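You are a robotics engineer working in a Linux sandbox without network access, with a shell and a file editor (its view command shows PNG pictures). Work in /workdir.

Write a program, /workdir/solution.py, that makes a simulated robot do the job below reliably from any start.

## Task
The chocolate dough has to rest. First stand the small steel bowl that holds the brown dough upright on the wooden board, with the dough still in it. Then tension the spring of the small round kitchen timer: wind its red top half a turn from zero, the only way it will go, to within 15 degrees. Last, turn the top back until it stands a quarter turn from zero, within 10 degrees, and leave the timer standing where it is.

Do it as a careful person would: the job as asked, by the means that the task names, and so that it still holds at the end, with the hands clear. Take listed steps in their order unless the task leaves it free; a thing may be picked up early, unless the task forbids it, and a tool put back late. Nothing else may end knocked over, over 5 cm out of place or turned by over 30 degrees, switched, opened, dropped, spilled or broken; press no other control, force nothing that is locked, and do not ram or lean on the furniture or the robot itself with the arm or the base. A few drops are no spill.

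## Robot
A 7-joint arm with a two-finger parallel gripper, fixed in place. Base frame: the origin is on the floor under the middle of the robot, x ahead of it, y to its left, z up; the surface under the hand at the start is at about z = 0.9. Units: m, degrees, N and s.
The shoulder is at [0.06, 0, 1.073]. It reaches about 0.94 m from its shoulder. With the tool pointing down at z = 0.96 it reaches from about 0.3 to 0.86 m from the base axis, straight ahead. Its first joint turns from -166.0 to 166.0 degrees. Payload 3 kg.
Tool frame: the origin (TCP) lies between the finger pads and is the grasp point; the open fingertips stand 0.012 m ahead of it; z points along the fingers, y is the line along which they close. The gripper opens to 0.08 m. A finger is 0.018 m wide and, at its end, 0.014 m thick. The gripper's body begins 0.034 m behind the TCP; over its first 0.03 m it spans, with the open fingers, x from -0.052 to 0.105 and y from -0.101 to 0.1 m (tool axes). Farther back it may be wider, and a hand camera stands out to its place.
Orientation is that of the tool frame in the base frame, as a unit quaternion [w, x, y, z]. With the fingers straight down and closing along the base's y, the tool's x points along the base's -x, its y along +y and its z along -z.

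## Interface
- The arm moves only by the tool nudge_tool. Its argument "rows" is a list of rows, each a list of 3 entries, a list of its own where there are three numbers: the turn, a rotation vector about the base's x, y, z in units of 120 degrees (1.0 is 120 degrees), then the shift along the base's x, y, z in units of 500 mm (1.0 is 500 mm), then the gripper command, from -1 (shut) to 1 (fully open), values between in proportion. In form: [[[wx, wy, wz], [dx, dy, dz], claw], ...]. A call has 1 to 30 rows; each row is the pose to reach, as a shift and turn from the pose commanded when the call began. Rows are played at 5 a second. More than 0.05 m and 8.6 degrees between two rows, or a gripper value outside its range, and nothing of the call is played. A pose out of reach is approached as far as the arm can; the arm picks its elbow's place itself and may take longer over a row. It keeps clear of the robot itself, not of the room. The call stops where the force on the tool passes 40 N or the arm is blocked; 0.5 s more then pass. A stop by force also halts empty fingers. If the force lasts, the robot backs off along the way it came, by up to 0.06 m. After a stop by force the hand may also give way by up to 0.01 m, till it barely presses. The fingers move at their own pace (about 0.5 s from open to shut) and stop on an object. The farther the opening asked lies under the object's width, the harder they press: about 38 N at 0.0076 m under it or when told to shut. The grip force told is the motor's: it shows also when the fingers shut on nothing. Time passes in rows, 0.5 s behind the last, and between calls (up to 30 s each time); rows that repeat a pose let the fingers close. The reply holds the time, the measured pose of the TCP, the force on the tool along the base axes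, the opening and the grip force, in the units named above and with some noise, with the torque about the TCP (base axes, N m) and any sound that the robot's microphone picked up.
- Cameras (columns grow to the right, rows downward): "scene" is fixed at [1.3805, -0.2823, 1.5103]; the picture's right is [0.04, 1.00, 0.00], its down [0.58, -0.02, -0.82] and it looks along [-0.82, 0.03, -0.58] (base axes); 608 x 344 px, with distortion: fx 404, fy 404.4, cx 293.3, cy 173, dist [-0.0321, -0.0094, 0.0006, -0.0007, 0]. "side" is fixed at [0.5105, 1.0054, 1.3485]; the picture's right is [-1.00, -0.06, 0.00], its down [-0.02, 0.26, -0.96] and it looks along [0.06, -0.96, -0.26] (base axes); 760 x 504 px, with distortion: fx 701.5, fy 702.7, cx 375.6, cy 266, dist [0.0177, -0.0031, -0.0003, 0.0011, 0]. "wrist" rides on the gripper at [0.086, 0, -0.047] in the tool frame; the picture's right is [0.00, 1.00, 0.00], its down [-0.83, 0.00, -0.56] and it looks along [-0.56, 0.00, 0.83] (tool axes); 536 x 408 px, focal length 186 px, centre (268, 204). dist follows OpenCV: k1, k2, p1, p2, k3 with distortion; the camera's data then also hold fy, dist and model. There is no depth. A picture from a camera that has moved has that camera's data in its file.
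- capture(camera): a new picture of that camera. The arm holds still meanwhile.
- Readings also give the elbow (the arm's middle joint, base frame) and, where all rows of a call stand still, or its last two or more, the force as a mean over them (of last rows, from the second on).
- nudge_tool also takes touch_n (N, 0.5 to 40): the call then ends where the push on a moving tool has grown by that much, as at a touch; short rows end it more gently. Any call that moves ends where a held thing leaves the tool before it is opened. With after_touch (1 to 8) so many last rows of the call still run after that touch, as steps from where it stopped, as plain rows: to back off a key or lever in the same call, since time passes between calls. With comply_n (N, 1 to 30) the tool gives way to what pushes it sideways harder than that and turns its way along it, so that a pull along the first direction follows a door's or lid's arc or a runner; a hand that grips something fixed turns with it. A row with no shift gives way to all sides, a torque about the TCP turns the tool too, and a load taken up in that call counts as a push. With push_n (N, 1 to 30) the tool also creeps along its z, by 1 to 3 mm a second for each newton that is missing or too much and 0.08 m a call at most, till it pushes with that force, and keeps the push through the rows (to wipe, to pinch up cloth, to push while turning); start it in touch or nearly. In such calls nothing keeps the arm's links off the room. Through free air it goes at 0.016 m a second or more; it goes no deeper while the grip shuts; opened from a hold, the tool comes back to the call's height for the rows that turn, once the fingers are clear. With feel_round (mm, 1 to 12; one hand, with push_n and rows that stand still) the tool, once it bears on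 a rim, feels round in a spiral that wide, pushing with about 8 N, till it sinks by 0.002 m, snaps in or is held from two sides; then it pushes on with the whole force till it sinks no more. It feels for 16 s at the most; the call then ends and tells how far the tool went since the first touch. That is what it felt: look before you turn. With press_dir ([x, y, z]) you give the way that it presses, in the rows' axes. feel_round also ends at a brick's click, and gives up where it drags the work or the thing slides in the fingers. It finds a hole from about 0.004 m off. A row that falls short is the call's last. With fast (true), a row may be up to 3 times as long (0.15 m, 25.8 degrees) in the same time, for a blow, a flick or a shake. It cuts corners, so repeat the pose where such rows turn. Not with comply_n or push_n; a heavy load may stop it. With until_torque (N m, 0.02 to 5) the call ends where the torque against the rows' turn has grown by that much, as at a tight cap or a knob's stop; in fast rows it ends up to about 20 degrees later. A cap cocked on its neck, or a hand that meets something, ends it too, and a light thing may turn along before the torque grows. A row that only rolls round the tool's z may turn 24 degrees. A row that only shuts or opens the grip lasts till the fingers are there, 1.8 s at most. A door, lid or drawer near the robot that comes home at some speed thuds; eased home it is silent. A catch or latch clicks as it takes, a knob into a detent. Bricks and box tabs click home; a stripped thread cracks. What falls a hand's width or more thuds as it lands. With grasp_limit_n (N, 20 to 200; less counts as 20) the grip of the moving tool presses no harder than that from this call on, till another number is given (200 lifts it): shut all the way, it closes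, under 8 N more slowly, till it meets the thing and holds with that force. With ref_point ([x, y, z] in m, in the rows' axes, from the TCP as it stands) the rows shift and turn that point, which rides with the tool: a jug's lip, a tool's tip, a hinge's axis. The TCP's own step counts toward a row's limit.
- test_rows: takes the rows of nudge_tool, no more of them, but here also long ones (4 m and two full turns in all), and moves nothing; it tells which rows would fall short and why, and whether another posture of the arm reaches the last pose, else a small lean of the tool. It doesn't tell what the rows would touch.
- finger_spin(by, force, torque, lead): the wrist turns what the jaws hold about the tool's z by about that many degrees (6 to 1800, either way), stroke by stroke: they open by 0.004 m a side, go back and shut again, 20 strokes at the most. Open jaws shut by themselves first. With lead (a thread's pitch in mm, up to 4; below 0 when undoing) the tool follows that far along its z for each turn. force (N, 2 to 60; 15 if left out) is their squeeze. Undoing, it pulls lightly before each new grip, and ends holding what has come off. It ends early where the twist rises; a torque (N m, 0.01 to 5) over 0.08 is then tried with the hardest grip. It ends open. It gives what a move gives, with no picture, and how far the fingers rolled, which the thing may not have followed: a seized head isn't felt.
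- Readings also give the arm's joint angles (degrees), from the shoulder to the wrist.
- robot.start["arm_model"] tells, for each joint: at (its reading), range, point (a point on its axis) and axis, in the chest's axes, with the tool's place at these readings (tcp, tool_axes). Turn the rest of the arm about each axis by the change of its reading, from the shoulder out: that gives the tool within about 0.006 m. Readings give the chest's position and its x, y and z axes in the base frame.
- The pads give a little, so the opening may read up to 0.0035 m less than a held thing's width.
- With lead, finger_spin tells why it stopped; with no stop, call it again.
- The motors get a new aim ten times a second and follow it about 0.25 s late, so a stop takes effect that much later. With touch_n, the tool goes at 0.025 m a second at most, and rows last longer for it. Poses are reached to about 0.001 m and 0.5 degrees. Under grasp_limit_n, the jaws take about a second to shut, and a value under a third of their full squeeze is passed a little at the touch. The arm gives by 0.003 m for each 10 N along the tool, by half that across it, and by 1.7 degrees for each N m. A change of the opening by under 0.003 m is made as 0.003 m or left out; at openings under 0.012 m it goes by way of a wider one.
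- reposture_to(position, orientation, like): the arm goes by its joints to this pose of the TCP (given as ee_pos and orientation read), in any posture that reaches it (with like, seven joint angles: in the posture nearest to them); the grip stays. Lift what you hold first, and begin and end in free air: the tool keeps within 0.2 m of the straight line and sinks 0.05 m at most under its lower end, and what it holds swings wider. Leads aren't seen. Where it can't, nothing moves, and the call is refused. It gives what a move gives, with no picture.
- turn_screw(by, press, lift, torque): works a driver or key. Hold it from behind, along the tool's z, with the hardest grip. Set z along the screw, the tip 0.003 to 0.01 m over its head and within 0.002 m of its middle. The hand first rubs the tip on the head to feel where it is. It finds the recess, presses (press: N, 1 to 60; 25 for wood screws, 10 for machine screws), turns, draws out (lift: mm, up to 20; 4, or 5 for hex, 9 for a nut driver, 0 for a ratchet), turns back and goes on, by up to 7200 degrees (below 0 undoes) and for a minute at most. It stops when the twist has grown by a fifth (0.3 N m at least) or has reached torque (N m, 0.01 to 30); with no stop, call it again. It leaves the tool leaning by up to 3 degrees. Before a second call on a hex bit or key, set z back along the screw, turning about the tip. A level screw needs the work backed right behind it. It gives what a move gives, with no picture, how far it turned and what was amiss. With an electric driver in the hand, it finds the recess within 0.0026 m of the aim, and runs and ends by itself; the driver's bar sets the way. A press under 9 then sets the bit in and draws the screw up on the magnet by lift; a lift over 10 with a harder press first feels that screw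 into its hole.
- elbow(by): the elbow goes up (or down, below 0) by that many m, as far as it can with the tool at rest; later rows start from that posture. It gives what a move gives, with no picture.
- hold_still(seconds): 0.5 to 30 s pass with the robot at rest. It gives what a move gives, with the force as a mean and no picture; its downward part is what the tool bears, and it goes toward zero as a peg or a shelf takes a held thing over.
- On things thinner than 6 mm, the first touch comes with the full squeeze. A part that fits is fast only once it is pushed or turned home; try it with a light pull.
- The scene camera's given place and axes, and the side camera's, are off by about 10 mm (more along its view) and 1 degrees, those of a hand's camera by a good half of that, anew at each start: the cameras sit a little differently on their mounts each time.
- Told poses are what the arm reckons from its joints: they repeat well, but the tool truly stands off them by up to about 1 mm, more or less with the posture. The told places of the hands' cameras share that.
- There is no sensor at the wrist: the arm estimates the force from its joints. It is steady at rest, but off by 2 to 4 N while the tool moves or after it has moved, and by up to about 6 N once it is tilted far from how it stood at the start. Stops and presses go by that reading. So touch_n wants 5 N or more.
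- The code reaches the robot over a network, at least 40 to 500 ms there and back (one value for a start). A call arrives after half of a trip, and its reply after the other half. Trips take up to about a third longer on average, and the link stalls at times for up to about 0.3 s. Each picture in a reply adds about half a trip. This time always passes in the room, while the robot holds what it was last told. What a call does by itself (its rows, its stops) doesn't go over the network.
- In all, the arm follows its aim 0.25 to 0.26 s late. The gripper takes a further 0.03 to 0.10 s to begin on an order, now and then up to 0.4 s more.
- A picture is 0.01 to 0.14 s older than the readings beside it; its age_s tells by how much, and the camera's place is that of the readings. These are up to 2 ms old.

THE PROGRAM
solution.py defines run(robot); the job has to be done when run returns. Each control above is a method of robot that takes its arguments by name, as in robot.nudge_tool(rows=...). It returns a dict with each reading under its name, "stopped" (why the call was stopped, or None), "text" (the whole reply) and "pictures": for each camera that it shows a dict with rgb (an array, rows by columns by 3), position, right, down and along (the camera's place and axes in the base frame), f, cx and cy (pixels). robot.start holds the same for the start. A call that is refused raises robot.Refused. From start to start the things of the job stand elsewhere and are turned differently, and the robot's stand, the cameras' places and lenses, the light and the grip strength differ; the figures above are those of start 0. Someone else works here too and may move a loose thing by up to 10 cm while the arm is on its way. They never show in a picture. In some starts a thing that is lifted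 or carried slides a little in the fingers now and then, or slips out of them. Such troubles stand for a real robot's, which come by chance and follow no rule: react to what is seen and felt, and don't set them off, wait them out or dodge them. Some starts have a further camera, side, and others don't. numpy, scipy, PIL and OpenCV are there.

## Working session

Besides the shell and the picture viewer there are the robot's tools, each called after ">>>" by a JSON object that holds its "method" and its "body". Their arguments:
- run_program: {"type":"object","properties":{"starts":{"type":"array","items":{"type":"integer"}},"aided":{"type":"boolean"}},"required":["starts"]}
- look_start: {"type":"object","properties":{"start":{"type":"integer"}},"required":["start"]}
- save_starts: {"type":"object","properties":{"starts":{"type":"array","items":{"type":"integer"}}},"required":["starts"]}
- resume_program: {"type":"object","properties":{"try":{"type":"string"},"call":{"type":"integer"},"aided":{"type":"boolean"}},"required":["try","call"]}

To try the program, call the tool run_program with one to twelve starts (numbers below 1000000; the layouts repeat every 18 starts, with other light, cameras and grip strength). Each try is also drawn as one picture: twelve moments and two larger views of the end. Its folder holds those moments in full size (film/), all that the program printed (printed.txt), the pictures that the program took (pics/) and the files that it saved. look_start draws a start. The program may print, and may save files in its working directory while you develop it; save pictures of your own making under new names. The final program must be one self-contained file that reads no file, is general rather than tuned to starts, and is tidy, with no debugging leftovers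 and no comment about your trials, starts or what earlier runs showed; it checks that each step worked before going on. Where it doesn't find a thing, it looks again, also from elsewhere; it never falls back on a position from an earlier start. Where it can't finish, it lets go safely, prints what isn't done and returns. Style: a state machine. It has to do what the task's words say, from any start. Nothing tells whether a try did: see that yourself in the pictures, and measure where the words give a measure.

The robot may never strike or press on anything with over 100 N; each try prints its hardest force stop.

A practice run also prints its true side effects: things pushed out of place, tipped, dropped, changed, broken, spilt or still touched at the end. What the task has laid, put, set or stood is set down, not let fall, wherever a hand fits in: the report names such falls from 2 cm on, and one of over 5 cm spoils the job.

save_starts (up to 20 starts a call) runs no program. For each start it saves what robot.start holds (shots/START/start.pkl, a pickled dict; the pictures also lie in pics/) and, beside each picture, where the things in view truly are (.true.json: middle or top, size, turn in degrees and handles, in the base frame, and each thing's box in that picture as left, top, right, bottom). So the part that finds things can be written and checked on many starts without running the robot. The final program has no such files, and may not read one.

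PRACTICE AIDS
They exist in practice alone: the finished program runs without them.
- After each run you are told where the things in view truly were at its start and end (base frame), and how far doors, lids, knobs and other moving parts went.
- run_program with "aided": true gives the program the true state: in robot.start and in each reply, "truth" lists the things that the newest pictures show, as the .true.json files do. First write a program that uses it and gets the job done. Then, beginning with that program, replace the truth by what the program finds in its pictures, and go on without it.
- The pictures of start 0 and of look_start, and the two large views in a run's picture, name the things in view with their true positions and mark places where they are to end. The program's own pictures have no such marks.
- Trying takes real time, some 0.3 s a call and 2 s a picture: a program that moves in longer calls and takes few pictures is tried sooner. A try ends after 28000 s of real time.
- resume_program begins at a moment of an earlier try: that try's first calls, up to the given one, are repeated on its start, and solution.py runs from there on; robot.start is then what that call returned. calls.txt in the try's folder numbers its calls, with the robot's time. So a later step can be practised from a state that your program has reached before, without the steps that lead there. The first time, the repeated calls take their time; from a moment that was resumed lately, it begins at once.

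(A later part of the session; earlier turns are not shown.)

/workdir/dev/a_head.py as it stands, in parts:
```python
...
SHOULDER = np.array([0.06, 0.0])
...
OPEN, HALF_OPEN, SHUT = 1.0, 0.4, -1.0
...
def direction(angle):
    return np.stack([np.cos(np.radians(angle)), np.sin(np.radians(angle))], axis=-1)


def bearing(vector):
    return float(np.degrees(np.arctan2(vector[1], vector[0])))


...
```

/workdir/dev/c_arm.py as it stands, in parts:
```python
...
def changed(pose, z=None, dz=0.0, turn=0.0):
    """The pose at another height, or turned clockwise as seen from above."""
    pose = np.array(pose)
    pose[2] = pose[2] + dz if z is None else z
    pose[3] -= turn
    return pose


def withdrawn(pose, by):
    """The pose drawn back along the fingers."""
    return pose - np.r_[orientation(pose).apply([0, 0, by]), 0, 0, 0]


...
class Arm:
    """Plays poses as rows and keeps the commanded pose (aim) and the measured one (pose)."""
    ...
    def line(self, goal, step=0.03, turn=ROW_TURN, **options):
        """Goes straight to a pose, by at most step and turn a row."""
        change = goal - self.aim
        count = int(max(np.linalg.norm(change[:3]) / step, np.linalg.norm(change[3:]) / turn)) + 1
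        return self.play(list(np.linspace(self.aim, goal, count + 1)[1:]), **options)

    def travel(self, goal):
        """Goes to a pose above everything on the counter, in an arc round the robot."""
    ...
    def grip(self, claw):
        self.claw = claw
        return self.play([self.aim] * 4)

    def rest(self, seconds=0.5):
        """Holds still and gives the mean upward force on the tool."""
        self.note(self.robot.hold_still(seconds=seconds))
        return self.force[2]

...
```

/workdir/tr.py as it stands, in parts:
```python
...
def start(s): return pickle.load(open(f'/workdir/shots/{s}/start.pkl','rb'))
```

>>> {"method": "run_program", "body": {"starts": [1,3], "aided": true}}

```text
start 1: the program ran to its end; ended at 210 s after 142 calls; force stops 0; side effects: kitchen timer was pushed out of place; kitchen timer/top is still touched; picture: runs/009_start1/film.png
truly, at the start (base frame, m): small steel bowl middle [0.161, 0.818, 0.959], turned 0.0 degrees; wooden pastry board middle [0.068, 0.42, 0.908], turned 90.0 degrees; dial middle [0.353, 0.443, 0.948], turned to 0.0 degrees (shut 0.0, open 355.0); teaspoon middle [-0.176, 0.525, 0.907], turned -6.0 degrees; wooden spoon middle [-0.22, 0.59, 0.908], turned 4.0 degrees; hob plus key middle [-0.095, 0.714, 0.903], slid to -0.0 (shut 0.0, open 0.002); hob minus key middle [-0.135, 0.714, 0.903], slid to -0.0 (shut 0.0, open 0.002); right ring key middle [-0.195, 0.714, 0.903], slid to -0.0 (shut 0.0, open 0.002); middle ring key middle [-0.235, 0.714, 0.903], slid to -0.0 (shut 0.0, open 0.002); kitchen timer middle [0.353, 0.443, 0.917], turned 135.0 degrees; chocolate dough middle [0.157, 0.814, 0.94]; front left ring key middle [-0.275, 0.714, 0.903], slid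 to -0.0 (shut 0.0, open 0.002); medium steel bowl middle [0.382, 0.621, 0.952], turned 0.0 degrees
truly, at the end (base frame, m): small steel bowl middle [0.064, 0.422, 0.961], turned -32.0 degrees; wooden pastry board middle [0.068, 0.42, 0.908], turned 90.0 degrees; dial middle [0.35, 0.449, 1.193], turned to 78.8 degrees (shut 0.0, open 355.0); kitchen timer middle [0.343, 0.456, 1.164], turned -10.0 degrees; medium steel bowl middle [0.382, 0.621, 0.952], turned 0.0 degrees; vanilla batter middle [0.386, 0.623, 0.916]; chocolate dough middle [0.058, 0.419, 0.942]
truly, parts that move: dial turns from 0 (shut) to 355 (open) degrees: 0 at the start, 0 to 178.6 on the way, 78.8 at the end; hob plus key slides from 0 (shut) to 2 (open) mm: -0 at the start, -0 to -0 on the way, -0 at the end; hob minus key slides from 0 (shut) to 2 (open) mm: -0 at the start, -0 to -0 on the way, -0 at the end; right ring key slides from 0 (shut) to 2 (open) mm: -0 at the start, -0 to -0 on the way, -0 at the end; middle ring key slides from 0 (shut) to 2 (open) mm: -0 at the start, -0 to -0 on the way, -0 at the end; front left ring key slides from 0 (shut) to 2 (open) mm: -0 at the start, -0 to -0 on the way, -0 at the end; back left ring key slides from 0 (shut) to 2 (open) mm: -0 at the start, -0 to -0 on the way, -0 at the end
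tilt 1 8 op 0.0055 w -6.3 24.2 [0.91, 1.03]
tilt 9 op 0.0062 w -5.6 swing -40 [-0.007 -0.002] [0.906, 1.031] [86.5, -34.2, 15.6, 162.5, 1.5, 44.2, -40.2]
down False 0.9866 -2.5 0 [0.916, 1.006]
swing -20.0 -55.0 7.5
 op 0.061 F 19.4 18.3 dz -0.0001 by 60.0 59.6 135.0 [0.354 0.444]
 op 0.0612 F 18.8 17.8 dz -0.0004 by 59.9 119.0 135.0 [0.353 0.443]
 op 0.0612 F 18.9 17.9 dz 0.0001 by 60.1 178.1 135.0 [0.354 0.444]
 op 0.0612 F 19.1 18.5 dz 0.0001 by -44.9 128.1 138.0 [0.353 0.447]
 op 0.061 F 18.5 18.5 dz -0.0001 by -44.9 81.2 137.0 [0.352 0.447]

start 3: the program ran to its end; ended at 216 s after 141 calls; force stops 0; side effects: none; picture: runs/009_start3/film.png
truly, at the start (base frame, m): small steel bowl middle [0.692, 0.536, 0.959], turned -45.0 degrees; wooden pastry board middle [0.268, 0.286, 0.908], turned 40.0 degrees; dial middle [0.604, 0.058, 0.948], turned to 0.0 degrees (shut 0.0, open 355.0); teaspoon middle [0.251, 0.562, 0.907], turned -51.0 degrees; wooden spoon middle [0.261, 0.644, 0.908], turned -41.0 degrees; hob plus key middle [0.437, 0.643, 0.903], slid to -0.0 (shut 0.0, open 0.002); hob minus key middle [0.409, 0.671, 0.903], slid to -0.0 (shut 0.0, open 0.002); right ring key middle [0.367, 0.714, 0.903], slid to -0.0 (shut 0.0, open 0.002); middle ring key middle [0.338, 0.742, 0.903], slid to -0.0 (shut 0.0, open 0.002)
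truly, at the end (base frame, m): small steel bowl middle [0.269, 0.285, 0.961], turned -108.0 degrees; wooden pastry board middle [0.268, 0.286, 0.908], turned 40.0 degrees; dial middle [0.604, 0.058, 0.948], turned to 80.3 degrees (shut 0.0, open 355.0); kitchen timer middle [0.604, 0.058, 0.917], turned 61.0 degrees; medium steel bowl middle [0.709, 0.24, 0.952], turned -45.0 degrees; vanilla batter middle [0.713, 0.238, 0.916]
truly, parts that move: dial turns from 0 (shut) to 355 (open) degrees: 0 at the start, 0 to 177.5 on the way, 80.3 at the end; hob plus key slides from 0 (shut) to 2 (open) mm: -0 at the start, -0 to -0 on the way, -0 at the end; hob minus key slides from 0 (shut) to 2 (open) mm: -0 at the start, -0 to -0 on the way, -0 at the end; right ring key slides from 0 (shut) to 2 (open) mm: -0 at the start, -0 to -0 on the way, -0 at the end; middle ring key slides from 0 (shut) to 2 (open) mm: -0 at the start, -0 to -0 on the way, -0 at the end; front left ring key slides from 0 (shut) to 2 (open) mm: -0 at the start, -0 to -0 on the way, -0 at the end; back left ring key slides from 0 (shut) to 2 (open) mm: -0 at the start, -0 to -0 on the way, -0 at the end; top left drawer unit drawer slides from 0 (shut) to 475 (open) mm: 0 at the start, 0 to 0 on the way, 0 at the end
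tilt 1 5 op 0.005 w -7.4 24.7 [0.922, 1.029]
tilt 8 op 0.0054 w -7.0 swing -80 [-0.004  0.004] [0.904, 1.03] [77.9, -29.9, -5.3, 157.7, -15.3, 55.0, 18.7]
down False 0.9911 -3.9 4 [0.911, 1.016]
swing 0.0 -92.5 -17.5
 op 0.0609 F 22.6 21.9 dz 0.0 by 59.9 59.5 -151.0 [0.605 0.058]
 op 0.0611 F 21.9 21.7 dz -0.0001 by 60.1 118.2 -151.0 [0.604 0.058]
 op 0.0613 F 22.4 20.9 dz 0.0 by 59.8 176.8 -152.0 [0.604 0.058]
STOP above stopped in row 18: the held thing left the tool; the commanded pose is now the measured one [ 6.04000e-01  5.70000e-02  1.11900e+00  2.18535e+02 -4.05000e-01
  4.65000e-01] [130.0, 2.8, -124.9, 113.0, 2.6, 69.1, -34.5]
 op 0.0607 F 22.1 22.1 dz -0.0002 by -44.8 128.0 -157.0 [0.604 0.058]
 op 0.0613 F 21.9 23.1 dz -0.0001 by -45.1 82.3 -157.0 [0.604 0.058]
STOP low stopped in row 9: the held thing left the tool; the commanded pose is now the measured one [ 6.0400e-01  5.8000e-02  9.8500e-01  9.9083e+01  2.6000e-02 -3.2300e-01] [137.6, -8.9, -130.6, 124.6, -9.2, 50.0, 93.5]
```

```bash
cd /workdir; python3 - <<'E'
import pickle
for d in ('009_start1','009_start3'):
    L=pickle.load(open(f'runs/{d}/log.pkl','rb'))
    for e in L[3:13]:
        r=e['reply']; B=e['truth']['small steel bowl']
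        print(e['tag'],r['t'],r['ee_pos'],r['opening'],r['finger_force'],r['contact_force'],r['moment'],B['centre'],B['tilt'],B['yaw'],r['joint angles'])
    print([ (e['reply']['finger_force'],e['reply']['opening']) for e in L if e['tag'].startswith('low')][3:8])
from PIL import Image
M=Image.new('RGB',(536*3,408*2))
for k,e in enumerate([e for e in pickle.load(open('runs/009_start1/log.pkl','rb')) if e['tag'] in('at','shut','lifted','carried','down','placed')]):
    M.paste(Image.fromarray(e['pic']['rgb']),(k%3*536,k//3*408))
M.save('/tmp/a.png')
E
```

```text
over_board 3.8 [0.0684, 0.4202, 1.3004] 0.0799 0.0 [1.6, -1.4, -0.8] [0.18, -0.06, 0.11] [0.161, 0.818, 0.959] 0 0.0 [87.5, -22.5, 1.1, 108.2, 0.2, 94.3, -0.5]
over_bowl 6.2 [0.1429, 0.6691, 1.2192] 0.0799 0.0 [1.4, 0.1, 0.2] [-0.06, 0.1, 0.08] [0.161, 0.818, 0.959] 0 0.0 [84.0, 24.5, -1.6, 62.8, 0.8, 92.6, -0.4]
pre 10.7 [0.1484, 0.7157, 1.0623] 0.0559 0.1 [1.5, -1.3, 0.3] [0.18, 0.08, 0.17] [0.161, 0.818, 0.959] 0 0.0 [75.2, 26.2, 9.7, 86.4, -5.3, 57.8, -86.8]
at 14.6 [0.1502, 0.7296, 0.9833] 0.0559 0.1 [1.8, 0.4, 0.3] [0.01, 0.05, 0.08] [0.161, 0.818, 0.959] 0 0.0 [75.1, 33.0, 9.8, 87.7, -7.0, 50.0, -85.8]
shut 18.4 [0.15, 0.729, 0.9824] 0.0029 23.9 [2.4, 0.8, -1.7] [-0.39, 0.07, 0.14] [0.157, 0.817, 0.959] 1 2.0 [75.0, 33.1, 9.9, 87.4, -7.0, 50.6, -86.3]
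lifted 22.2 [0.1504, 0.7293, 1.0077] 0.0055 24.2 [1.2, -1.6, -6.2] [-0.37, 0.17, -0.02] [0.157, 0.813, 0.97] 8 2.0 [74.6, 31.5, 10.5, 86.2, -6.8, 53.0, -86.5]
carried 34.2 [0.009, 0.3529, 1.0081] 0.0062 24.0 [1.7, -1.5, -5.5] [-0.11, 0.48, 0.06] [0.061, 0.418, 0.968] 9 -32.0 [86.5, -34.2, 15.6, 162.5, 1.5, 44.2, -40.2]
down 38.0 [0.0087, 0.353, 0.9866] 0.0031 23.8 [0.6, -0.5, -2.4] [-0.19, 0.31, 0.23] [0.064, 0.422, 0.961] 0 -32.0 [85.8, -31.5, 16.6, 164.1, 1.3, 39.9, -39.0]
placed 41.7 [0.0003, 0.3422, 1.0649] 0.0562 0.0 [0.9, 0.5, 0.3] [-0.03, 0.03, 0.18] [0.064, 0.422, 0.961] 0 -32.0 [87.7, -41.3, 15.2, 158.0, 2.6, 55.9, -40.3]
placed2 45.0 [0.0687, 0.4195, 1.2505] 0.0799 0.1 [1.1, 0.4, 1.0] [0.05, 0.11, 0.07] [0.064, 0.422, 0.961] 0 -32.0 [80.8, -24.8, 6.3, 117.5, 2.3, 87.0, -47.8]
[(18.5, 0.0), (19.7, 0.0), (24.0, 0.061), (23.5, 0.061), (23.7, 0.061)]
over_board 2.2 [0.268, 0.2863, 1.2992] 0.08 0.1 [0.3, 0.5, -0.5] [-0.17, -0.02, 0.06] [0.692, 0.536, 0.959] 0 -45.0 [78.0, -35.7, -15.5, 117.3, -9.0, 97.1, 10.2]
over_bowl 5.8 [0.5777, 0.4387, 1.22] 0.08 0.0 [0.7, -0.6, -0.6] [0.0, 0.19, -0.07] [0.692, 0.536, 0.959] 0 -45.0 [59.7, 28.5, -30.0, 60.1, 13.7, 94.6, -6.2]
pre 10.5 [0.6125, 0.4687, 1.0619] 0.0559 0.0 [1.5, -1.1, -0.8] [0.06, 0.31, 0.07] [0.692, 0.536, 0.959] 0 -45.0 [55.4, 27.7, -18.8, 85.4, 10.4, 58.4, -95.6]
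at 15.3 [0.6234, 0.4779, 0.9838] 0.0559 0.0 [1.0, 0.3, -0.4] [-0.17, 0.11, 0.08] [0.692, 0.536, 0.959] 0 -45.0 [54.9, 34.6, -18.4, 86.5, 13.3, 50.9, -97.3]
shut 18.4 [0.6236, 0.4777, 0.9823] 0.0034 25.3 [0.1, -0.2, 0.6] [-0.29, 0.21, 0.08] [0.688, 0.538, 0.959] 1 -43.0 [54.8, 34.9, -18.3, 86.0, 13.3, 51.4, -97.2]
lifted 21.5 [0.6233, 0.4774, 1.0075] 0.005 24.7 [0.4, -1.0, -7.8] [-0.42, 0.48, 0.0] [0.685, 0.537, 0.975] 5 -42.0 [54.8, 33.1, -18.4, 85.0, 12.3, 53.8, -96.7]
carried 36.9 [0.1872, 0.3257, 1.008] 0.0054 25.5 [0.2, -1.0, -7.4] [0.13, 0.63, -0.01] [0.264, 0.29, 0.967] 8 -108.0 [77.9, -29.9, -5.3, 157.7, -15.3, 55.0, 18.7]
down 40.6 [0.1877, 0.3255, 0.9911] 0.0029 25.0 [0.9, -1.1, -4.3] [0.15, 0.55, 0.2] [0.269, 0.289, 0.963] 4 -108.0 [77.2, -28.1, -4.9, 159.2, -16.1, 51.4, 19.4]
placed 44.4 [0.1742, 0.3315, 1.0687] 0.0555 0.0 [0.9, 0.0, -1.0] [-0.1, 0.22, 0.05] [0.269, 0.285, 0.961] 0 -108.0 [78.2, -34.2, -2.4, 151.6, -12.2, 65.4, 17.7]
placed2 47.4 [0.2684, 0.2853, 1.2499] 0.0795 0.1 [0.4, 0.1, -0.2] [-0.24, 0.09, -0.05] [0.269, 0.285, 0.961] 0 -108.0 [85.6, -39.2, -21.5, 125.5, -12.9, 92.3, -30.9]
[(19.2, 0.0), (19.8, 0.0), (24.7, 0.0613), (24.9, 0.0613), (24.9, 0.0613)]
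```

View /tmp/a.png

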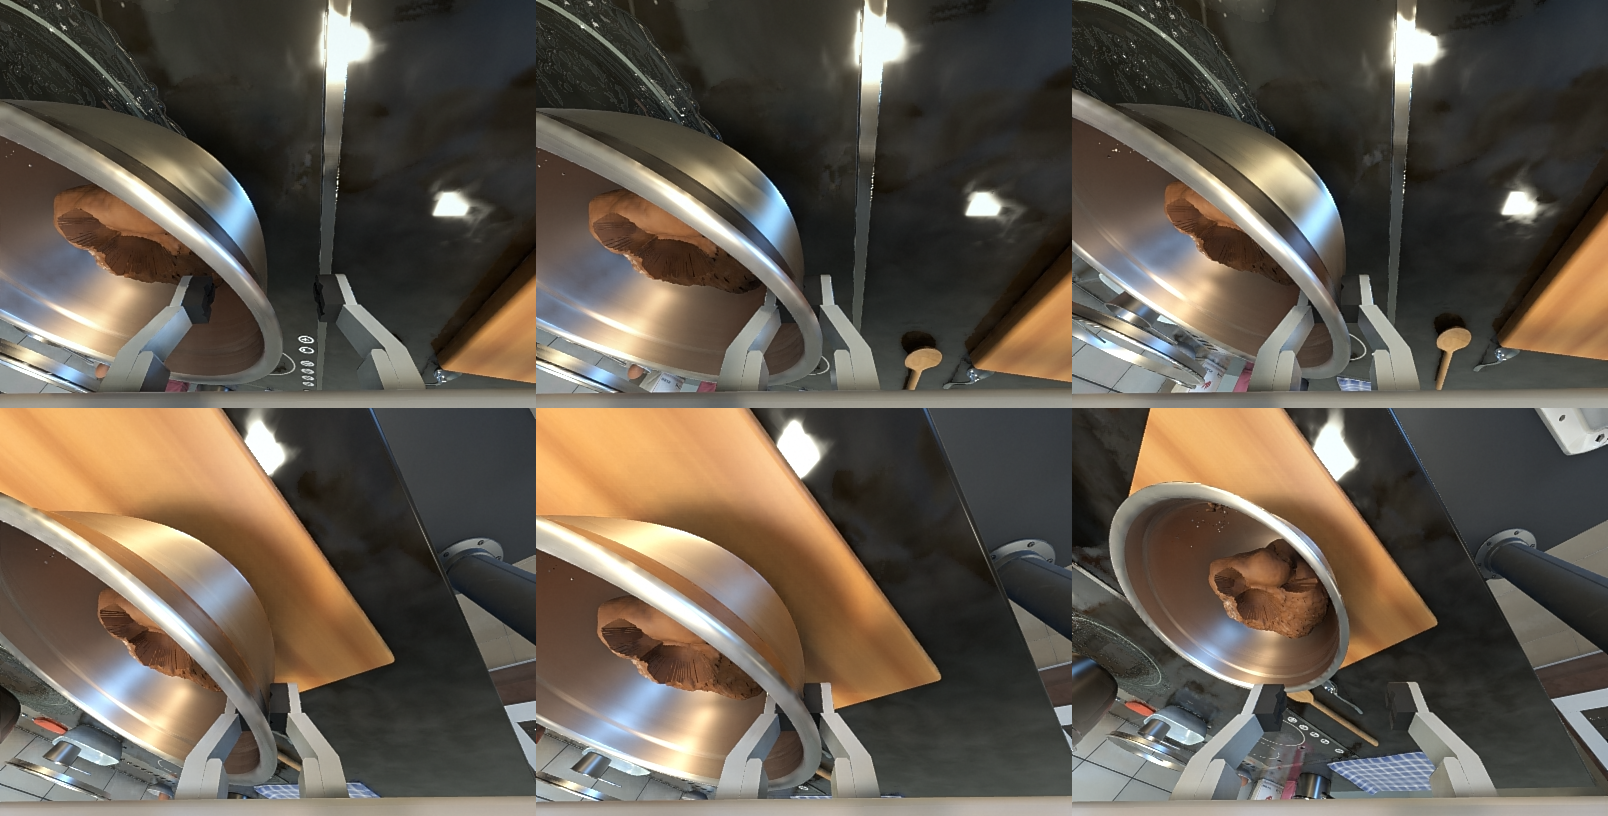

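```bash
cd /workdir; cat > solution.py <<'E'
def run(robot):
    r=robot.nudge_tool(rows=[[[0,0,0],[0,0,0],-1]]*5); print('GRIP',r['finger_force'],list(robot.start['pictures']))
E
cat > dev/e7.py <<'E'
def run(robot):
    a=Arm(robot); T={t['name']:t for t in robot.start['truth']}
    B='small steel bowl'
    def cap():
        r=robot.capture(camera='wrist')
        for t in r['truth']: T[t['name']]=t
        return T[B]['tilt'],round(T[B]['centre'][2],3),a.opening
    for depth,rad,slope in ((.008,.094,10),(.014,.091,10),(.02,.089,10),(.025,.088,10),(.029,.087,12),(.029,.087,18)):
        c=np.array(T[B]['centre'][:2]); f=bearing(c-SHOULDER)
        g=np.r_[c-rad*direction(f),1.003-depth,f+270,slope,0]; a.claw=HALF_OPEN
        a.travel(withdrawn(g,.05)); a.line(g,step=.012); a.grip(SHUT); s0=cap()
        a.line(changed(g,dz=.04),step=.005); s1=cap(); a.rest(5); s2=cap()
        p=changed(g,dz=.04); q=p.copy(); q[:2]-=.06*direction(f)
        a.line(q,step=.012); a.line(p,step=.012); s3=cap()
        p[4]+=8; a.line(p,turn=2); s4=cap()
        print(depth,slope,'shut',s0,'lift',s1,'5s',s2,'moved',s3,'tip+8',s4,a.reply['finger_force'],a.reply['moment'])
        a.line(changed(g,dz=.04),turn=2); a.line(g,step=.005); a.grip(HALF_OPEN); a.line(withdrawn(g,.05)); cap()
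E
```

```text
(no output)
```

>>> {"method": "run_program", "body": {"starts": [18,19,20,21,22,23,24,25,26,27,28,29], "aided": true}}

```text
start 18: the program ran to its end; ended at 2 s after 1 calls; force stops 0; side effects: none; picture: runs/010_start18/film.png
truly, at the start (base frame, m): small steel bowl middle [0.918, -0.161, 0.959], turned -90.0 degrees; wooden pastry board middle [0.487, -0.092, 0.908], turned 80.0 degrees; dial middle [0.381, -0.5, 0.948], turned to 0.0 degrees (shut 0.0, open 355.0); kitchen timer middle [0.381, -0.5, 0.917], turned -91.0 degrees
truly, at the end (base frame, m): small steel bowl middle [0.918, -0.161, 0.959], turned -90.0 degrees; wooden pastry board middle [0.487, -0.092, 0.908], turned 80.0 degrees; dial middle [0.381, -0.5, 0.948], turned to 0.0 degrees (shut 0.0, open 355.0); kitchen timer middle [0.381, -0.5, 0.917], turned -91.0 degrees
truly, parts that move: dial turns from 0 (shut) to 355 (open) degrees: 0 at the start, 0 to 0 on the way, 0 at the end
GRIP 32.3 ['scene', 'wrist', 'side']

start 19: the program ran to its end; ended at 2 s after 1 calls; force stops 0; side effects: none; picture: runs/010_start19/film.png
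truly, at the start (base frame, m): small steel bowl middle [0.161, 0.818, 0.959], turned 0.0 degrees; wooden pastry board middle [0.068, 0.42, 0.908], turned 90.0 degrees; dial middle [0.353, 0.443, 0.948], turned to 0.0 degrees (shut 0.0, open 355.0); teaspoon middle [-0.176, 0.525, 0.907], turned -6.0 degrees; wooden spoon middle [-0.22, 0.59, 0.908], turned 4.0 degrees; hob plus key middle [-0.095, 0.714, 0.903], slid to -0.0 (shut 0.0, open 0.002); hob minus key middle [-0.135, 0.714, 0.903], slid to -0.0 (shut 0.0, open 0.002); right ring key middle [-0.195, 0.714, 0.903], slid to -0.0 (shut 0.0, open 0.002); middle ring key middle [-0.235, 0.714, 0.903], slid to -0.0 (shut 0.0, open 0.002); front left ring key middle [-0.275, 0.714, 0.903], slid to -0.0 (shut 0.0, open 0.002); back left ring key middle [-0.315, 0.714, 0.903], slid to -0.0 (shut 0.0, open 0.002)
truly, at the end (base frame, m): small steel bowl middle [0.161, 0.818, 0.959], turned 0.0 degrees; wooden pastry board middle [0.068, 0.42, 0.908], turned 90.0 degrees; dial middle [0.353, 0.443, 0.948], turned to 0.0 degrees (shut 0.0, open 355.0); teaspoon middle [-0.176, 0.525, 0.907], turned -6.0 degrees; wooden spoon middle [-0.22, 0.59, 0.908], turned 4.0 degrees; hob plus key middle [-0.095, 0.714, 0.903], slid to -0.0 (shut 0.0, open 0.002); hob minus key middle [-0.135, 0.714, 0.903], slid to -0.0 (shut 0.0, open 0.002); right ring key middle [-0.195, 0.714, 0.903], slid to -0.0 (shut 0.0, open 0.002); middle ring key middle [-0.235, 0.714, 0.903], slid to -0.0 (shut 0.0, open 0.002); front left ring key middle [-0.275, 0.714, 0.903], slid to -0.0 (shut 0.0, open 0.002); back left ring key middle [-0.315, 0.714, 0.903], slid to -0.0 (shut 0.0, open 0.002)
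truly, parts that move: dial turns from 0 (shut) to 355 (open) degrees: 0 at the start, 0 to 0 on the way, 0 at the end; hob plus key slides from 0 (shut) to 2 (open) mm: -0 at the start, -0 to -0 on the way, -0 at the end; hob minus key slides from 0 (shut) to 2 (open) mm: -0 at the start, -0 to -0 on the way, -0 at the end; right ring key slides from 0 (shut) to 2 (open) mm: -0 at the start, -0 to -0 on the way, -0 at the end; middle ring key slides from 0 (shut) to 2 (open) mm: -0 at the start, -0 to -0 on the way, -0 at the end; front left ring key slides from 0 (shut) to 2 (open) mm: -0 at the start, -0 to -0 on the way, -0 at the end; back left ring key slides from 0 (shut) to 2 (open) mm: -0 at the start, -0 to -0 on the way, -0 at the end
GRIP 26.9 ['scene', 'wrist', 'side']

start 20: the program ran to its end; ended at 2 s after 1 calls; force stops 0; side effects: none; picture: runs/010_start20/film.png
truly, at the start (base frame, m): small steel bowl middle [0.868, -0.061, 0.959], turned -90.0 degrees; wooden pastry board middle [0.47, 0.032, 0.908], turned 0.0 degrees; dial middle [0.481, -0.212, 0.948], turned to 0.0 degrees (shut 0.0, open 355.0); teaspoon middle [0.575, 0.276, 0.907], turned -96.0 degrees; wooden spoon middle [0.64, 0.32, 0.908], turned -86.0 degrees; top left drawer unit drawer middle [0.527, 0.48, 0.779], slid to 0.0 (shut 0.0, open 0.475); right ring key middle [0.764, 0.295, 0.903], slid to -0.0 (shut 0.0, open 0.002); hob minus key middle [0.764, 0.235, 0.903], slid to -0.0 (shut 0.0, open 0.002); middle ring key middle [0.764, 0.335, 0.903], slid to -0.0 (shut 0.0, open 0.002); hob plus key middle [0.764, 0.195, 0.903], slid to -0.0 (shut 0.0, open 0.002); front left ring key middle [0.764, 0.375, 0.903], slid to -0.0 (shut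 0.0, open 0.002); back left ring key middle [0.764, 0.415, 0.903], slid to -0.0 (shut 0.0, open 0.002)
truly, at the end (base frame, m): small steel bowl middle [0.868, -0.061, 0.959], turned -90.0 degrees; wooden pastry board middle [0.47, 0.032, 0.908], turned 0.0 degrees; dial middle [0.481, -0.212, 0.948], turned to 0.0 degrees (shut 0.0, open 355.0); teaspoon middle [0.575, 0.276, 0.907], turned -96.0 degrees; wooden spoon middle [0.64, 0.32, 0.908], turned -86.0 degrees; top left drawer unit drawer middle [0.527, 0.48, 0.779], slid to 0.0 (shut 0.0, open 0.475); right ring key middle [0.764, 0.295, 0.903], slid to -0.0 (shut 0.0, open 0.002); middle ring key middle [0.764, 0.335, 0.903], slid to -0.0 (shut 0.0, open 0.002); hob minus key middle [0.764, 0.235, 0.903], slid to -0.0 (shut 0.0, open 0.002); front left ring key middle [0.764, 0.375, 0.903], slid to -0.0 (shut 0.0, open 0.002); hob plus key middle [0.764, 0.195, 0.903], slid to -0.0 (shut 0.0, open 0.002); back left ring key middle [0.764, 0.415, 0.903], slid to -0.0 (shut 0.0, open 0.002)
truly, parts that move: dial turns from 0 (shut) to 355 (open) degrees: 0 at the start, 0 to 0 on the way, 0 at the end; top left drawer unit drawer slides from 0 (shut) to 475 (open) mm: 0 at the start, 0 to 0 on the way, 0 at the end; right ring key slides from 0 (shut) to 2 (open) mm: -0 at the start, -0 to -0 on the way, -0 at the end; hob minus key slides from 0 (shut) to 2 (open) mm: -0 at the start, -0 to -0 on the way, -0 at the end; middle ring key slides from 0 (shut) to 2 (open) mm: -0 at the start, -0 to -0 on the way, -0 at the end; hob plus key slides from 0 (shut) to 2 (open) mm: -0 at the start, -0 to -0 on the way, -0 at the end; front left ring key slides from 0 (shut) to 2 (open) mm: -0 at the start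, -0 to -0 on the way, -0 at the end; back left ring key slides from 0 (shut) to 2 (open) mm: -0 at the start, -0 to -0 on the way, -0 at the end
GRIP 17.5 ['scene', 'wrist', 'side']

start 21: the program ran to its end; ended at 2 s after 1 calls; force stops 0; side effects: none; picture: runs/010_start21/film.png
truly, at the start (base frame, m): small steel bowl middle [0.692, 0.536, 0.959], turned -45.0 degrees; wooden pastry board middle [0.268, 0.286, 0.908], turned 40.0 degrees; dial middle [0.604, 0.058, 0.948], turned to 0.0 degrees (shut 0.0, open 355.0); teaspoon middle [0.251, 0.562, 0.907], turned -51.0 degrees; wooden spoon middle [0.262, 0.643, 0.908], turned -41.0 degrees; hob plus key middle [0.438, 0.643, 0.903], slid to -0.0 (shut 0.0, open 0.002); hob minus key middle [0.409, 0.671, 0.903], slid to -0.0 (shut 0.0, open 0.002); right ring key middle [0.367, 0.713, 0.903], slid to -0.0 (shut 0.0, open 0.002); chocolate dough middle [0.686, 0.535, 0.94]; middle ring key middle [0.339, 0.742, 0.903], slid to -0.0 (shut 0.0, open 0.002)
truly, at the end (base frame, m): small steel bowl middle [0.692, 0.536, 0.959], turned -45.0 degrees; wooden pastry board middle [0.268, 0.286, 0.908], turned 40.0 degrees; dial middle [0.604, 0.058, 0.948], turned to 0.0 degrees (shut 0.0, open 355.0); teaspoon middle [0.251, 0.562, 0.907], turned -51.0 degrees; wooden spoon middle [0.262, 0.643, 0.908], turned -41.0 degrees; hob plus key middle [0.438, 0.643, 0.903], slid to -0.0 (shut 0.0, open 0.002); hob minus key middle [0.409, 0.671, 0.903], slid to -0.0 (shut 0.0, open 0.002); right ring key middle [0.367, 0.713, 0.903], slid to -0.0 (shut 0.0, open 0.002); chocolate dough middle [0.686, 0.535, 0.94]; middle ring key middle [0.339, 0.742, 0.903], slid to -0.0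 (shut 0.0, open 0.002)
truly, parts that move: dial turns from 0 (shut) to 355 (open) degrees: 0 at the start, 0 to 0 on the way, 0 at the end; hob plus key slides from 0 (shut) to 2 (open) mm: -0 at the start, -0 to -0 on the way, -0 at the end; hob minus key slides from 0 (shut) to 2 (open) mm: -0 at the start, -0 to -0 on the way, -0 at the end; right ring key slides from 0 (shut) to 2 (open) mm: -0 at the start, -0 to -0 on the way, -0 at the end; middle ring key slides from 0 (shut) to 2 (open) mm: -0 at the start, -0 to -0 on the way, -0 at the end
GRIP 28.1 ['scene', 'wrist', 'side']

start 22: the program ran to its end; ended at 2 s after 1 calls; force stops 0; side effects: none; picture: runs/010_start22/film.png
truly, at the start (base frame, m): small steel bowl middle [0.111, 0.818, 0.959], turned 0.0 degrees; wooden pastry board middle [0.069, 0.476, 0.908], turned 2.0 degrees; dial middle [0.45, 0.433, 0.948], turned to 0.0 degrees (shut 0.0, open 355.0); kitchen timer middle [0.45, 0.433, 0.917], turned -91.0 degrees; medium steel bowl middle [0.332, 0.621, 0.952], turned 0.0 degrees
truly, at the end (base frame, m): small steel bowl middle [0.111, 0.818, 0.959], turned 0.0 degrees; wooden pastry board middle [0.069, 0.476, 0.908], turned 2.0 degrees; dial middle [0.45, 0.433, 0.948], turned to 0.0 degrees (shut 0.0, open 355.0); kitchen timer middle [0.45, 0.433, 0.917], turned -91.0 degrees; medium steel bowl middle [0.332, 0.621, 0.952], turned 0.0 degrees
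truly, parts that move: dial turns from 0 (shut) to 355 (open) degrees: 0 at the start, 0 to 0 on the way, 0 at the end
GRIP 20.2 ['scene', 'wrist', 'side']

start 23: the program ran to its end; ended at 2 s after 1 calls; force stops 0; side effects: none; picture: runs/010_start23/film.png
truly, at the start (base frame, m): small steel bowl middle [0.692, 0.536, 0.959], turned -45.0 degrees; wooden pastry board middle [0.376, 0.342, 0.908], turned -43.0 degrees; dial middle [0.534, 0.054, 0.948], turned to 0.0 degrees (shut 0.0, open 355.0); kitchen timer middle [0.534, 0.054, 0.917], turned 146.0 degrees; medium steel bowl middle [0.71, 0.24, 0.952], turned -45.0 degrees; vanilla batter middle [0.713, 0.238, 0.916]
truly, at the end (base frame, m): small steel bowl middle [0.692, 0.536, 0.959], turned -45.0 degrees; wooden pastry board middle [0.376, 0.342, 0.908], turned -43.0 degrees; dial middle [0.534, 0.054, 0.948], turned to 0.0 degrees (shut 0.0, open 355.0); kitchen timer middle [0.534, 0.054, 0.917], turned 146.0 degrees; medium steel bowl middle [0.71, 0.24, 0.952], turned -45.0 degrees; vanilla batter middle [0.713, 0.238, 0.916]
truly, parts that move: dial turns from 0 (shut) to 355 (open) degrees: 0 at the start, 0 to 0 on the way, 0 at the end
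GRIP 31.5 ['scene', 'wrist', 'side']

start 24: the program ran to its end; ended at 2 s after 1 calls; force stops 0; side effects: none; picture: runs/010_start24/film.png
truly, at the start (base frame, m): small steel bowl middle [0.692, 0.536, 0.959], turned -45.0 degrees; wooden pastry board middle [0.218, 0.349, 0.908], turned 48.0 degrees; dial middle [0.604, 0.051, 0.948], turned to 0.0 degrees (shut 0.0, open 355.0); kitchen timer middle [0.604, 0.051, 0.917], turned 101.0 degrees; medium steel bowl middle [0.71, 0.24, 0.952], turned -45.0 degrees; vanilla batter middle [0.713, 0.238, 0.916]
truly, at the end (base frame, m): small steel bowl middle [0.692, 0.536, 0.959], turned -45.0 degrees; wooden pastry board middle [0.218, 0.349, 0.908], turned 48.0 degrees; dial middle [0.604, 0.051, 0.948], turned to 0.0 degrees (shut 0.0, open 355.0); kitchen timer middle [0.604, 0.051, 0.917], turned 101.0 degrees; medium steel bowl middle [0.71, 0.24, 0.952], turned -45.0 degrees; vanilla batter middle [0.713, 0.238, 0.916]
truly, parts that move: dial turns from 0 (shut) to 355 (open) degrees: 0 at the start, 0 to 0 on the way, 0 at the end
GRIP 24.3 ['scene', 'wrist', 'side']

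start 25: the program ran to its end; ended at 2 s after 1 calls; force stops 0; side effects: none; picture: runs/010_start25/film.png
truly, at the start (base frame, m): small steel bowl middle [0.657, 0.571, 0.959], turned -45.0 degrees; wooden pastry board middle [0.172, 0.389, 0.908], turned 52.0 degrees; dial middle [0.44, 0.064, 0.948], turned to 0.0 degrees (shut 0.0, open 355.0); teaspoon middle [0.215, 0.598, 0.907], turned -51.0 degrees; wooden spoon middle [0.226, 0.679, 0.908], turned -41.0 degrees
truly, at the end (base frame, m): small steel bowl middle [0.657, 0.571, 0.959], turned -45.0 degrees; wooden pastry board middle [0.172, 0.389, 0.908], turned 52.0 degrees; dial middle [0.44, 0.064, 0.948], turned to 0.0 degrees (shut 0.0, open 355.0); teaspoon middle [0.215, 0.598, 0.907], turned -51.0 degrees; wooden spoon middle [0.226, 0.679, 0.908], turned -41.0 degrees
truly, parts that move: dial turns from 0 (shut) to 355 (open) degrees: 0 at the start, 0 to 0 on the way, 0 at the end
GRIP 23.3 ['scene', 'wrist', 'side']

start 26: the program ran to its end; ended at 2 s after 1 calls; force stops 0; side effects: none; picture: runs/010_start26/film.png
truly, at the start (base frame, m): small steel bowl middle [0.111, 0.868, 0.959], turned 0.0 degrees; wooden pastry board middle [0.018, 0.47, 0.908], turned 90.0 degrees; dial middle [0.479, 0.349, 0.948], turned to 0.0 degrees (shut 0.0, open 355.0); kitchen timer middle [0.479, 0.349, 0.917], turned 123.0 degrees; medium steel bowl middle [0.332, 0.671, 0.952], turned 0.0 degrees; vanilla batter middle [0.336, 0.673, 0.916]
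truly, at the end (base frame, m): small steel bowl middle [0.111, 0.868, 0.959], turned 0.0 degrees; wooden pastry board middle [0.018, 0.47, 0.908], turned 90.0 degrees; dial middle [0.479, 0.349, 0.948], turned to 0.0 degrees (shut 0.0, open 355.0); kitchen timer middle [0.479, 0.349, 0.917], turned 123.0 degrees; medium steel bowl middle [0.332, 0.671, 0.952], turned 0.0 degrees; vanilla batter middle [0.336, 0.673, 0.916]
truly, parts that move: dial turns from 0 (shut) to 355 (open) degrees: 0 at the start, 0 to 0 on the way, 0 at the end
GRIP 34.3 ['scene', 'wrist', 'side']

start 27: the program ran to its end; ended at 2 s after 1 calls; force stops 0; side effects: none; picture: runs/010_start27/film.png
truly, at the start (base frame, m): small steel bowl middle [0.657, 0.571, 0.959], turned -45.0 degrees; wooden pastry board middle [0.309, 0.355, 0.908], turned 45.0 degrees; dial middle [0.448, 0.082, 0.948], turned to 0.0 degrees (shut 0.0, open 355.0); kitchen timer middle [0.448, 0.082, 0.917], turned 12.0 degrees; medium steel bowl middle [0.674, 0.275, 0.952], turned -45.0 degrees; vanilla batter middle [0.678, 0.274, 0.916]
truly, at the end (base frame, m): small steel bowl middle [0.657, 0.571, 0.959], turned -45.0 degrees; wooden pastry board middle [0.309, 0.355, 0.908], turned 45.0 degrees; dial middle [0.448, 0.082, 0.948], turned to 0.0 degrees (shut 0.0, open 355.0); kitchen timer middle [0.448, 0.082, 0.917], turned 12.0 degrees; medium steel bowl middle [0.674, 0.275, 0.952], turned -45.0 degrees; vanilla batter middle [0.678, 0.274, 0.916]
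truly, parts that move: dial turns from 0 (shut) to 355 (open) degrees: 0 at the start, 0 to 0 on the way, 0 at the end
GRIP 24.5 ['scene', 'wrist', 'side']

start 28: the program ran to its end; ended at 2 s after 1 calls; force stops 0; side effects: none; picture: runs/010_start28/film.png
truly, at the start (base frame, m): small steel bowl middle [0.061, 0.868, 0.959], turned 0.0 degrees; wooden pastry board middle [-0.008, 0.493, 0.908], turned 10.0 degrees; dial middle [0.237, 0.493, 0.948], turned to 0.0 degrees (shut 0.0, open 355.0); teaspoon middle [-0.27, 0.575, 0.907], turned -6.0 degrees; wooden spoon middle [-0.32, 0.64, 0.908], turned 4.0 degrees; kitchen timer middle [0.237, 0.493, 0.917], turned 71.0 degrees; hob plus key middle [-0.195, 0.764, 0.903], slid to -0.0 (shut 0.0, open 0.002); hob minus key middle [-0.235, 0.764, 0.903], slid to -0.0 (shut 0.0, open 0.002)
truly, at the end (base frame, m): small steel bowl middle [0.061, 0.868, 0.959], turned 0.0 degrees; wooden pastry board middle [-0.008, 0.493, 0.908], turned 10.0 degrees; dial middle [0.237, 0.493, 0.948], turned to 0.0 degrees (shut 0.0, open 355.0); teaspoon middle [-0.27, 0.575, 0.907], turned -6.0 degrees; wooden spoon middle [-0.32, 0.64, 0.908], turned 4.0 degrees; kitchen timer middle [0.237, 0.493, 0.917], turned 71.0 degrees; hob plus key middle [-0.195, 0.764, 0.903], slid to -0.0 (shut 0.0, open 0.002); hob minus key middle [-0.235, 0.764, 0.903], slid to -0.0 (shut 0.0, open 0.002)
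truly, parts that move: dial turns from 0 (shut) to 355 (open) degrees: 0 at the start, 0 to 0 on the way, 0 at the end; hob plus key slides from 0 (shut) to 2 (open) mm: -0 at the start, -0 to -0 on the way, -0 at the end; hob minus key slides from 0 (shut) to 2 (open) mm: -0 at the start, -0 to -0 on the way, -0 at the end
GRIP 29.0 ['scene', 'wrist', 'side']

start 29: the program ran to its end; ended at 2 s after 1 calls; force stops 0; side effects: none; picture: runs/010_start29/film.png
truly, at the start (base frame, m): small steel bowl middle [0.657, 0.571, 0.959], turned -45.0 degrees; wooden pastry board middle [0.309, 0.355, 0.908], turned 45.0 degrees; dial middle [0.528, 0.024, 0.948], turned to 0.0 degrees (shut 0.0, open 355.0); teaspoon middle [0.211, 0.602, 0.907], turned -51.0 degrees; wooden spoon middle [0.226, 0.679, 0.908], turned -41.0 degrees; hob plus key middle [0.402, 0.678, 0.903], slid to -0.0 (shut 0.0, open 0.002); hob minus key middle [0.374, 0.706, 0.903], slid to -0.0 (shut 0.0, open 0.002); medium steel bowl middle [0.674, 0.275, 0.952], turned -45.0 degrees; right ring key middle [0.332, 0.749, 0.903], slid to -0.0 (shut 0.0, open 0.002); chocolate dough middle [0.651, 0.571, 0.94]; vanilla batter middle [0.678, 0.274, 0.916]
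truly, at the end (base frame, m): small steel bowl middle [0.657, 0.571, 0.959], turned -45.0 degrees; wooden pastry board middle [0.309, 0.355, 0.908], turned 45.0 degrees; dial middle [0.528, 0.024, 0.948], turned to 0.0 degrees (shut 0.0, open 355.0); teaspoon middle [0.211, 0.602, 0.907], turned -51.0 degrees; wooden spoon middle [0.226, 0.679, 0.908], turned -41.0 degrees; hob plus key middle [0.402, 0.678, 0.903], slid to -0.0 (shut 0.0, open 0.002); hob minus key middle [0.374, 0.706, 0.903], slid to -0.0 (shut 0.0, open 0.002); medium steel bowl middle [0.674, 0.275, 0.952], turned -45.0 degrees; right ring key middle [0.332, 0.749, 0.903], slid to -0.0 (shut 0.0, open 0.002); chocolate dough middle [0.651, 0.571, 0.94]; vanilla batter middle [0.678, 0.274, 0.916]
truly, parts that move: dial turns from 0 (shut) to 355 (open) degrees: 0 at the start, 0 to 0 on the way, 0 at the end; hob plus key slides from 0 (shut) to 2 (open) mm: -0 at the start, -0 to -0 on the way, -0 at the end; hob minus key slides from 0 (shut) to 2 (open) mm: -0 at the start, -0 to -0 on the way, -0 at the end; right ring key slides from 0 (shut) to 2 (open) mm: -0 at the start, -0 to -0 on the way, -0 at the end
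GRIP 33.1 ['scene', 'wrist', 'side']
```

```bash
cd /workdir; cat dev/a_head.py dev/c_arm.py dev/e7.py > solution.py
```

```text
(no output)
```

>>> {"method": "run_program", "body": {"starts": [20], "aided": true}}

```text
start 20: the program ran to its end; ended at 174 s after 120 calls; force stops 0; side effects: cocoa bowl is still touched; picture: runs/011_start20/film.png
truly, at the start (base frame, m): small steel bowl middle [0.868, -0.061, 0.959], turned -90.0 degrees; wooden pastry board middle [0.47, 0.032, 0.908], turned 0.0 degrees; dial middle [0.481, -0.212, 0.948], turned to 0.0 degrees (shut 0.0, open 355.0); teaspoon middle [0.575, 0.276, 0.907], turned -96.0 degrees; wooden spoon middle [0.64, 0.32, 0.908], turned -86.0 degrees; top left drawer unit drawer middle [0.527, 0.48, 0.779], slid to 0.0 (shut 0.0, open 0.475); right ring key middle [0.764, 0.295, 0.903], slid to -0.0 (shut 0.0, open 0.002); hob minus key middle [0.764, 0.235, 0.903], slid to -0.0 (shut 0.0, open 0.002); middle ring key middle [0.764, 0.335, 0.903], slid to -0.0 (shut 0.0, open 0.002); hob plus key middle [0.764, 0.195, 0.903], slid to -0.0 (shut 0.0, open 0.002); front left ring key middle [0.764, 0.375, 0.903], slid to -0.0 (shut 0.0, open 0.002); back left ring key middle [0.764, 0.415, 0.903], slid to -0.0 (shut 0.0, open 0.002)
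truly, at the end (base frame, m): small steel bowl middle [0.822, -0.039, 0.964], turned -85.0 degrees; wooden pastry board middle [0.47, 0.032, 0.908], turned 0.0 degrees; dial middle [0.481, -0.212, 0.948], turned to 0.0 degrees (shut 0.0, open 355.0); chocolate dough middle [0.805, -0.035, 0.948]; glass cake plate middle [0.983, -0.103, 0.908], turned -90.0 degrees; medium steel bowl middle [0.671, -0.282, 0.952], turned -90.0 degrees; hob plus key middle [0.764, 0.195, 0.903], slid to -0.0 (shut 0.0, open 0.002); vanilla batter middle [0.673, -0.286, 0.916]; hob minus key middle [0.764, 0.235, 0.903], slid to -0.0 (shut 0.0, open 0.002); kitchen timer middle [0.481, -0.212, 0.917], turned 110.0 degrees; large steel bowl middle [1.094, -0.133, 0.982], turned -90.0 degrees; right ring key middle [0.764, 0.295, 0.903], slid to -0.0 (shut 0.0, open 0.002); teaspoon middle [0.575, 0.276, 0.907], turned -96.0 degrees; small measuring cup middle [1.095, 0.118, 0.963], turned -78.0 degrees; wooden spoon middle [0.64, 0.32, 0.908], turned -86.0 degrees; middle ring key middle [0.764, 0.335, 0.903], slid to -0.0 (shut 0.0, open 0.002)
truly, parts that move: dial turns from 0 (shut) to 355 (open) degrees: 0 at the start, 0 to 0 on the way, 0 at the end; top left drawer unit drawer slides from 0 (shut) to 475 (open) mm: 0 at the start, 0 to 0 on the way, 0 at the end; right ring key slides from 0 (shut) to 2 (open) mm: -0 at the start, -0 to -0 on the way, -0 at the end; hob minus key slides from 0 (shut) to 2 (open) mm: -0 at the start, -0 to -0 on the way, -0 at the end; middle ring key slides from 0 (shut) to 2 (open) mm: -0 at the start, -0 to -0 on the way, -0 at the end; hob plus key slides from 0 (shut) to 2 (open) mm: -0 at the start, -0 to -0 on the way, -0 at the end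; front left ring key slides from 0 (shut) to 2 (open) mm: -0 at the start, -0 to -0 on the way, -0 at the end; back left ring key slides from 0 (shut) to 2 (open) mm: -0 at the start, -0 to -0 on the way, -0 at the end
0.008 10 shut (0, 0.959, 0.0035) lift (9, 0.984, 0.0064) 5s (10, 0.984, 0.0064) moved (10, 0.984, 0.0067) tip+8 (5, 0.991, 0.0076) 23.3 [-0.05, 0.47, -0.1]
0.014 10 shut (1, 0.959, 0.003) lift (9, 0.984, 0.0057) 5s (9, 0.983, 0.006) moved (10, 0.982, 0.0062) tip+8 (3, 0.992, 0.0067) 23.8 [-0.08, 0.57, -0.16]
0.02 10 shut (1, 0.959, 0.003) lift (9, 0.983, 0.0062) 5s (10, 0.983, 0.0062) moved (10, 0.982, 0.0064) tip+8 (3, 0.993, 0.0067) 22.7 [0.14, 0.26, -0.02]
0.025 10 shut (1, 0.959, 0.003) lift (6, 0.989, 0.0051) 5s (9, 0.984, 0.0062) moved (10, 0.982, 0.0064) tip+8 (3, 0.994, 0.0067) 22.7 [0.0, 0.54, -0.06]
0.029 12 shut (1, 0.959, 0.0032) lift (6, 0.991, 0.0051) 5s (6, 0.99, 0.0051) moved (6, 0.989, 0.0053) tip+8 (2, 1.001, 0.0053) 22.9 [0.1, 0.33, 0.07]
0.029 18 shut (0, 0.959, 0.0046) lift (3, 0.993, 0.006) 5s (5, 0.991, 0.0064) moved (5, 0.991, 0.0067) tip+8 (2, 1.003, 0.0067) 22.6 [0.06, 0.23, -0.06]
```

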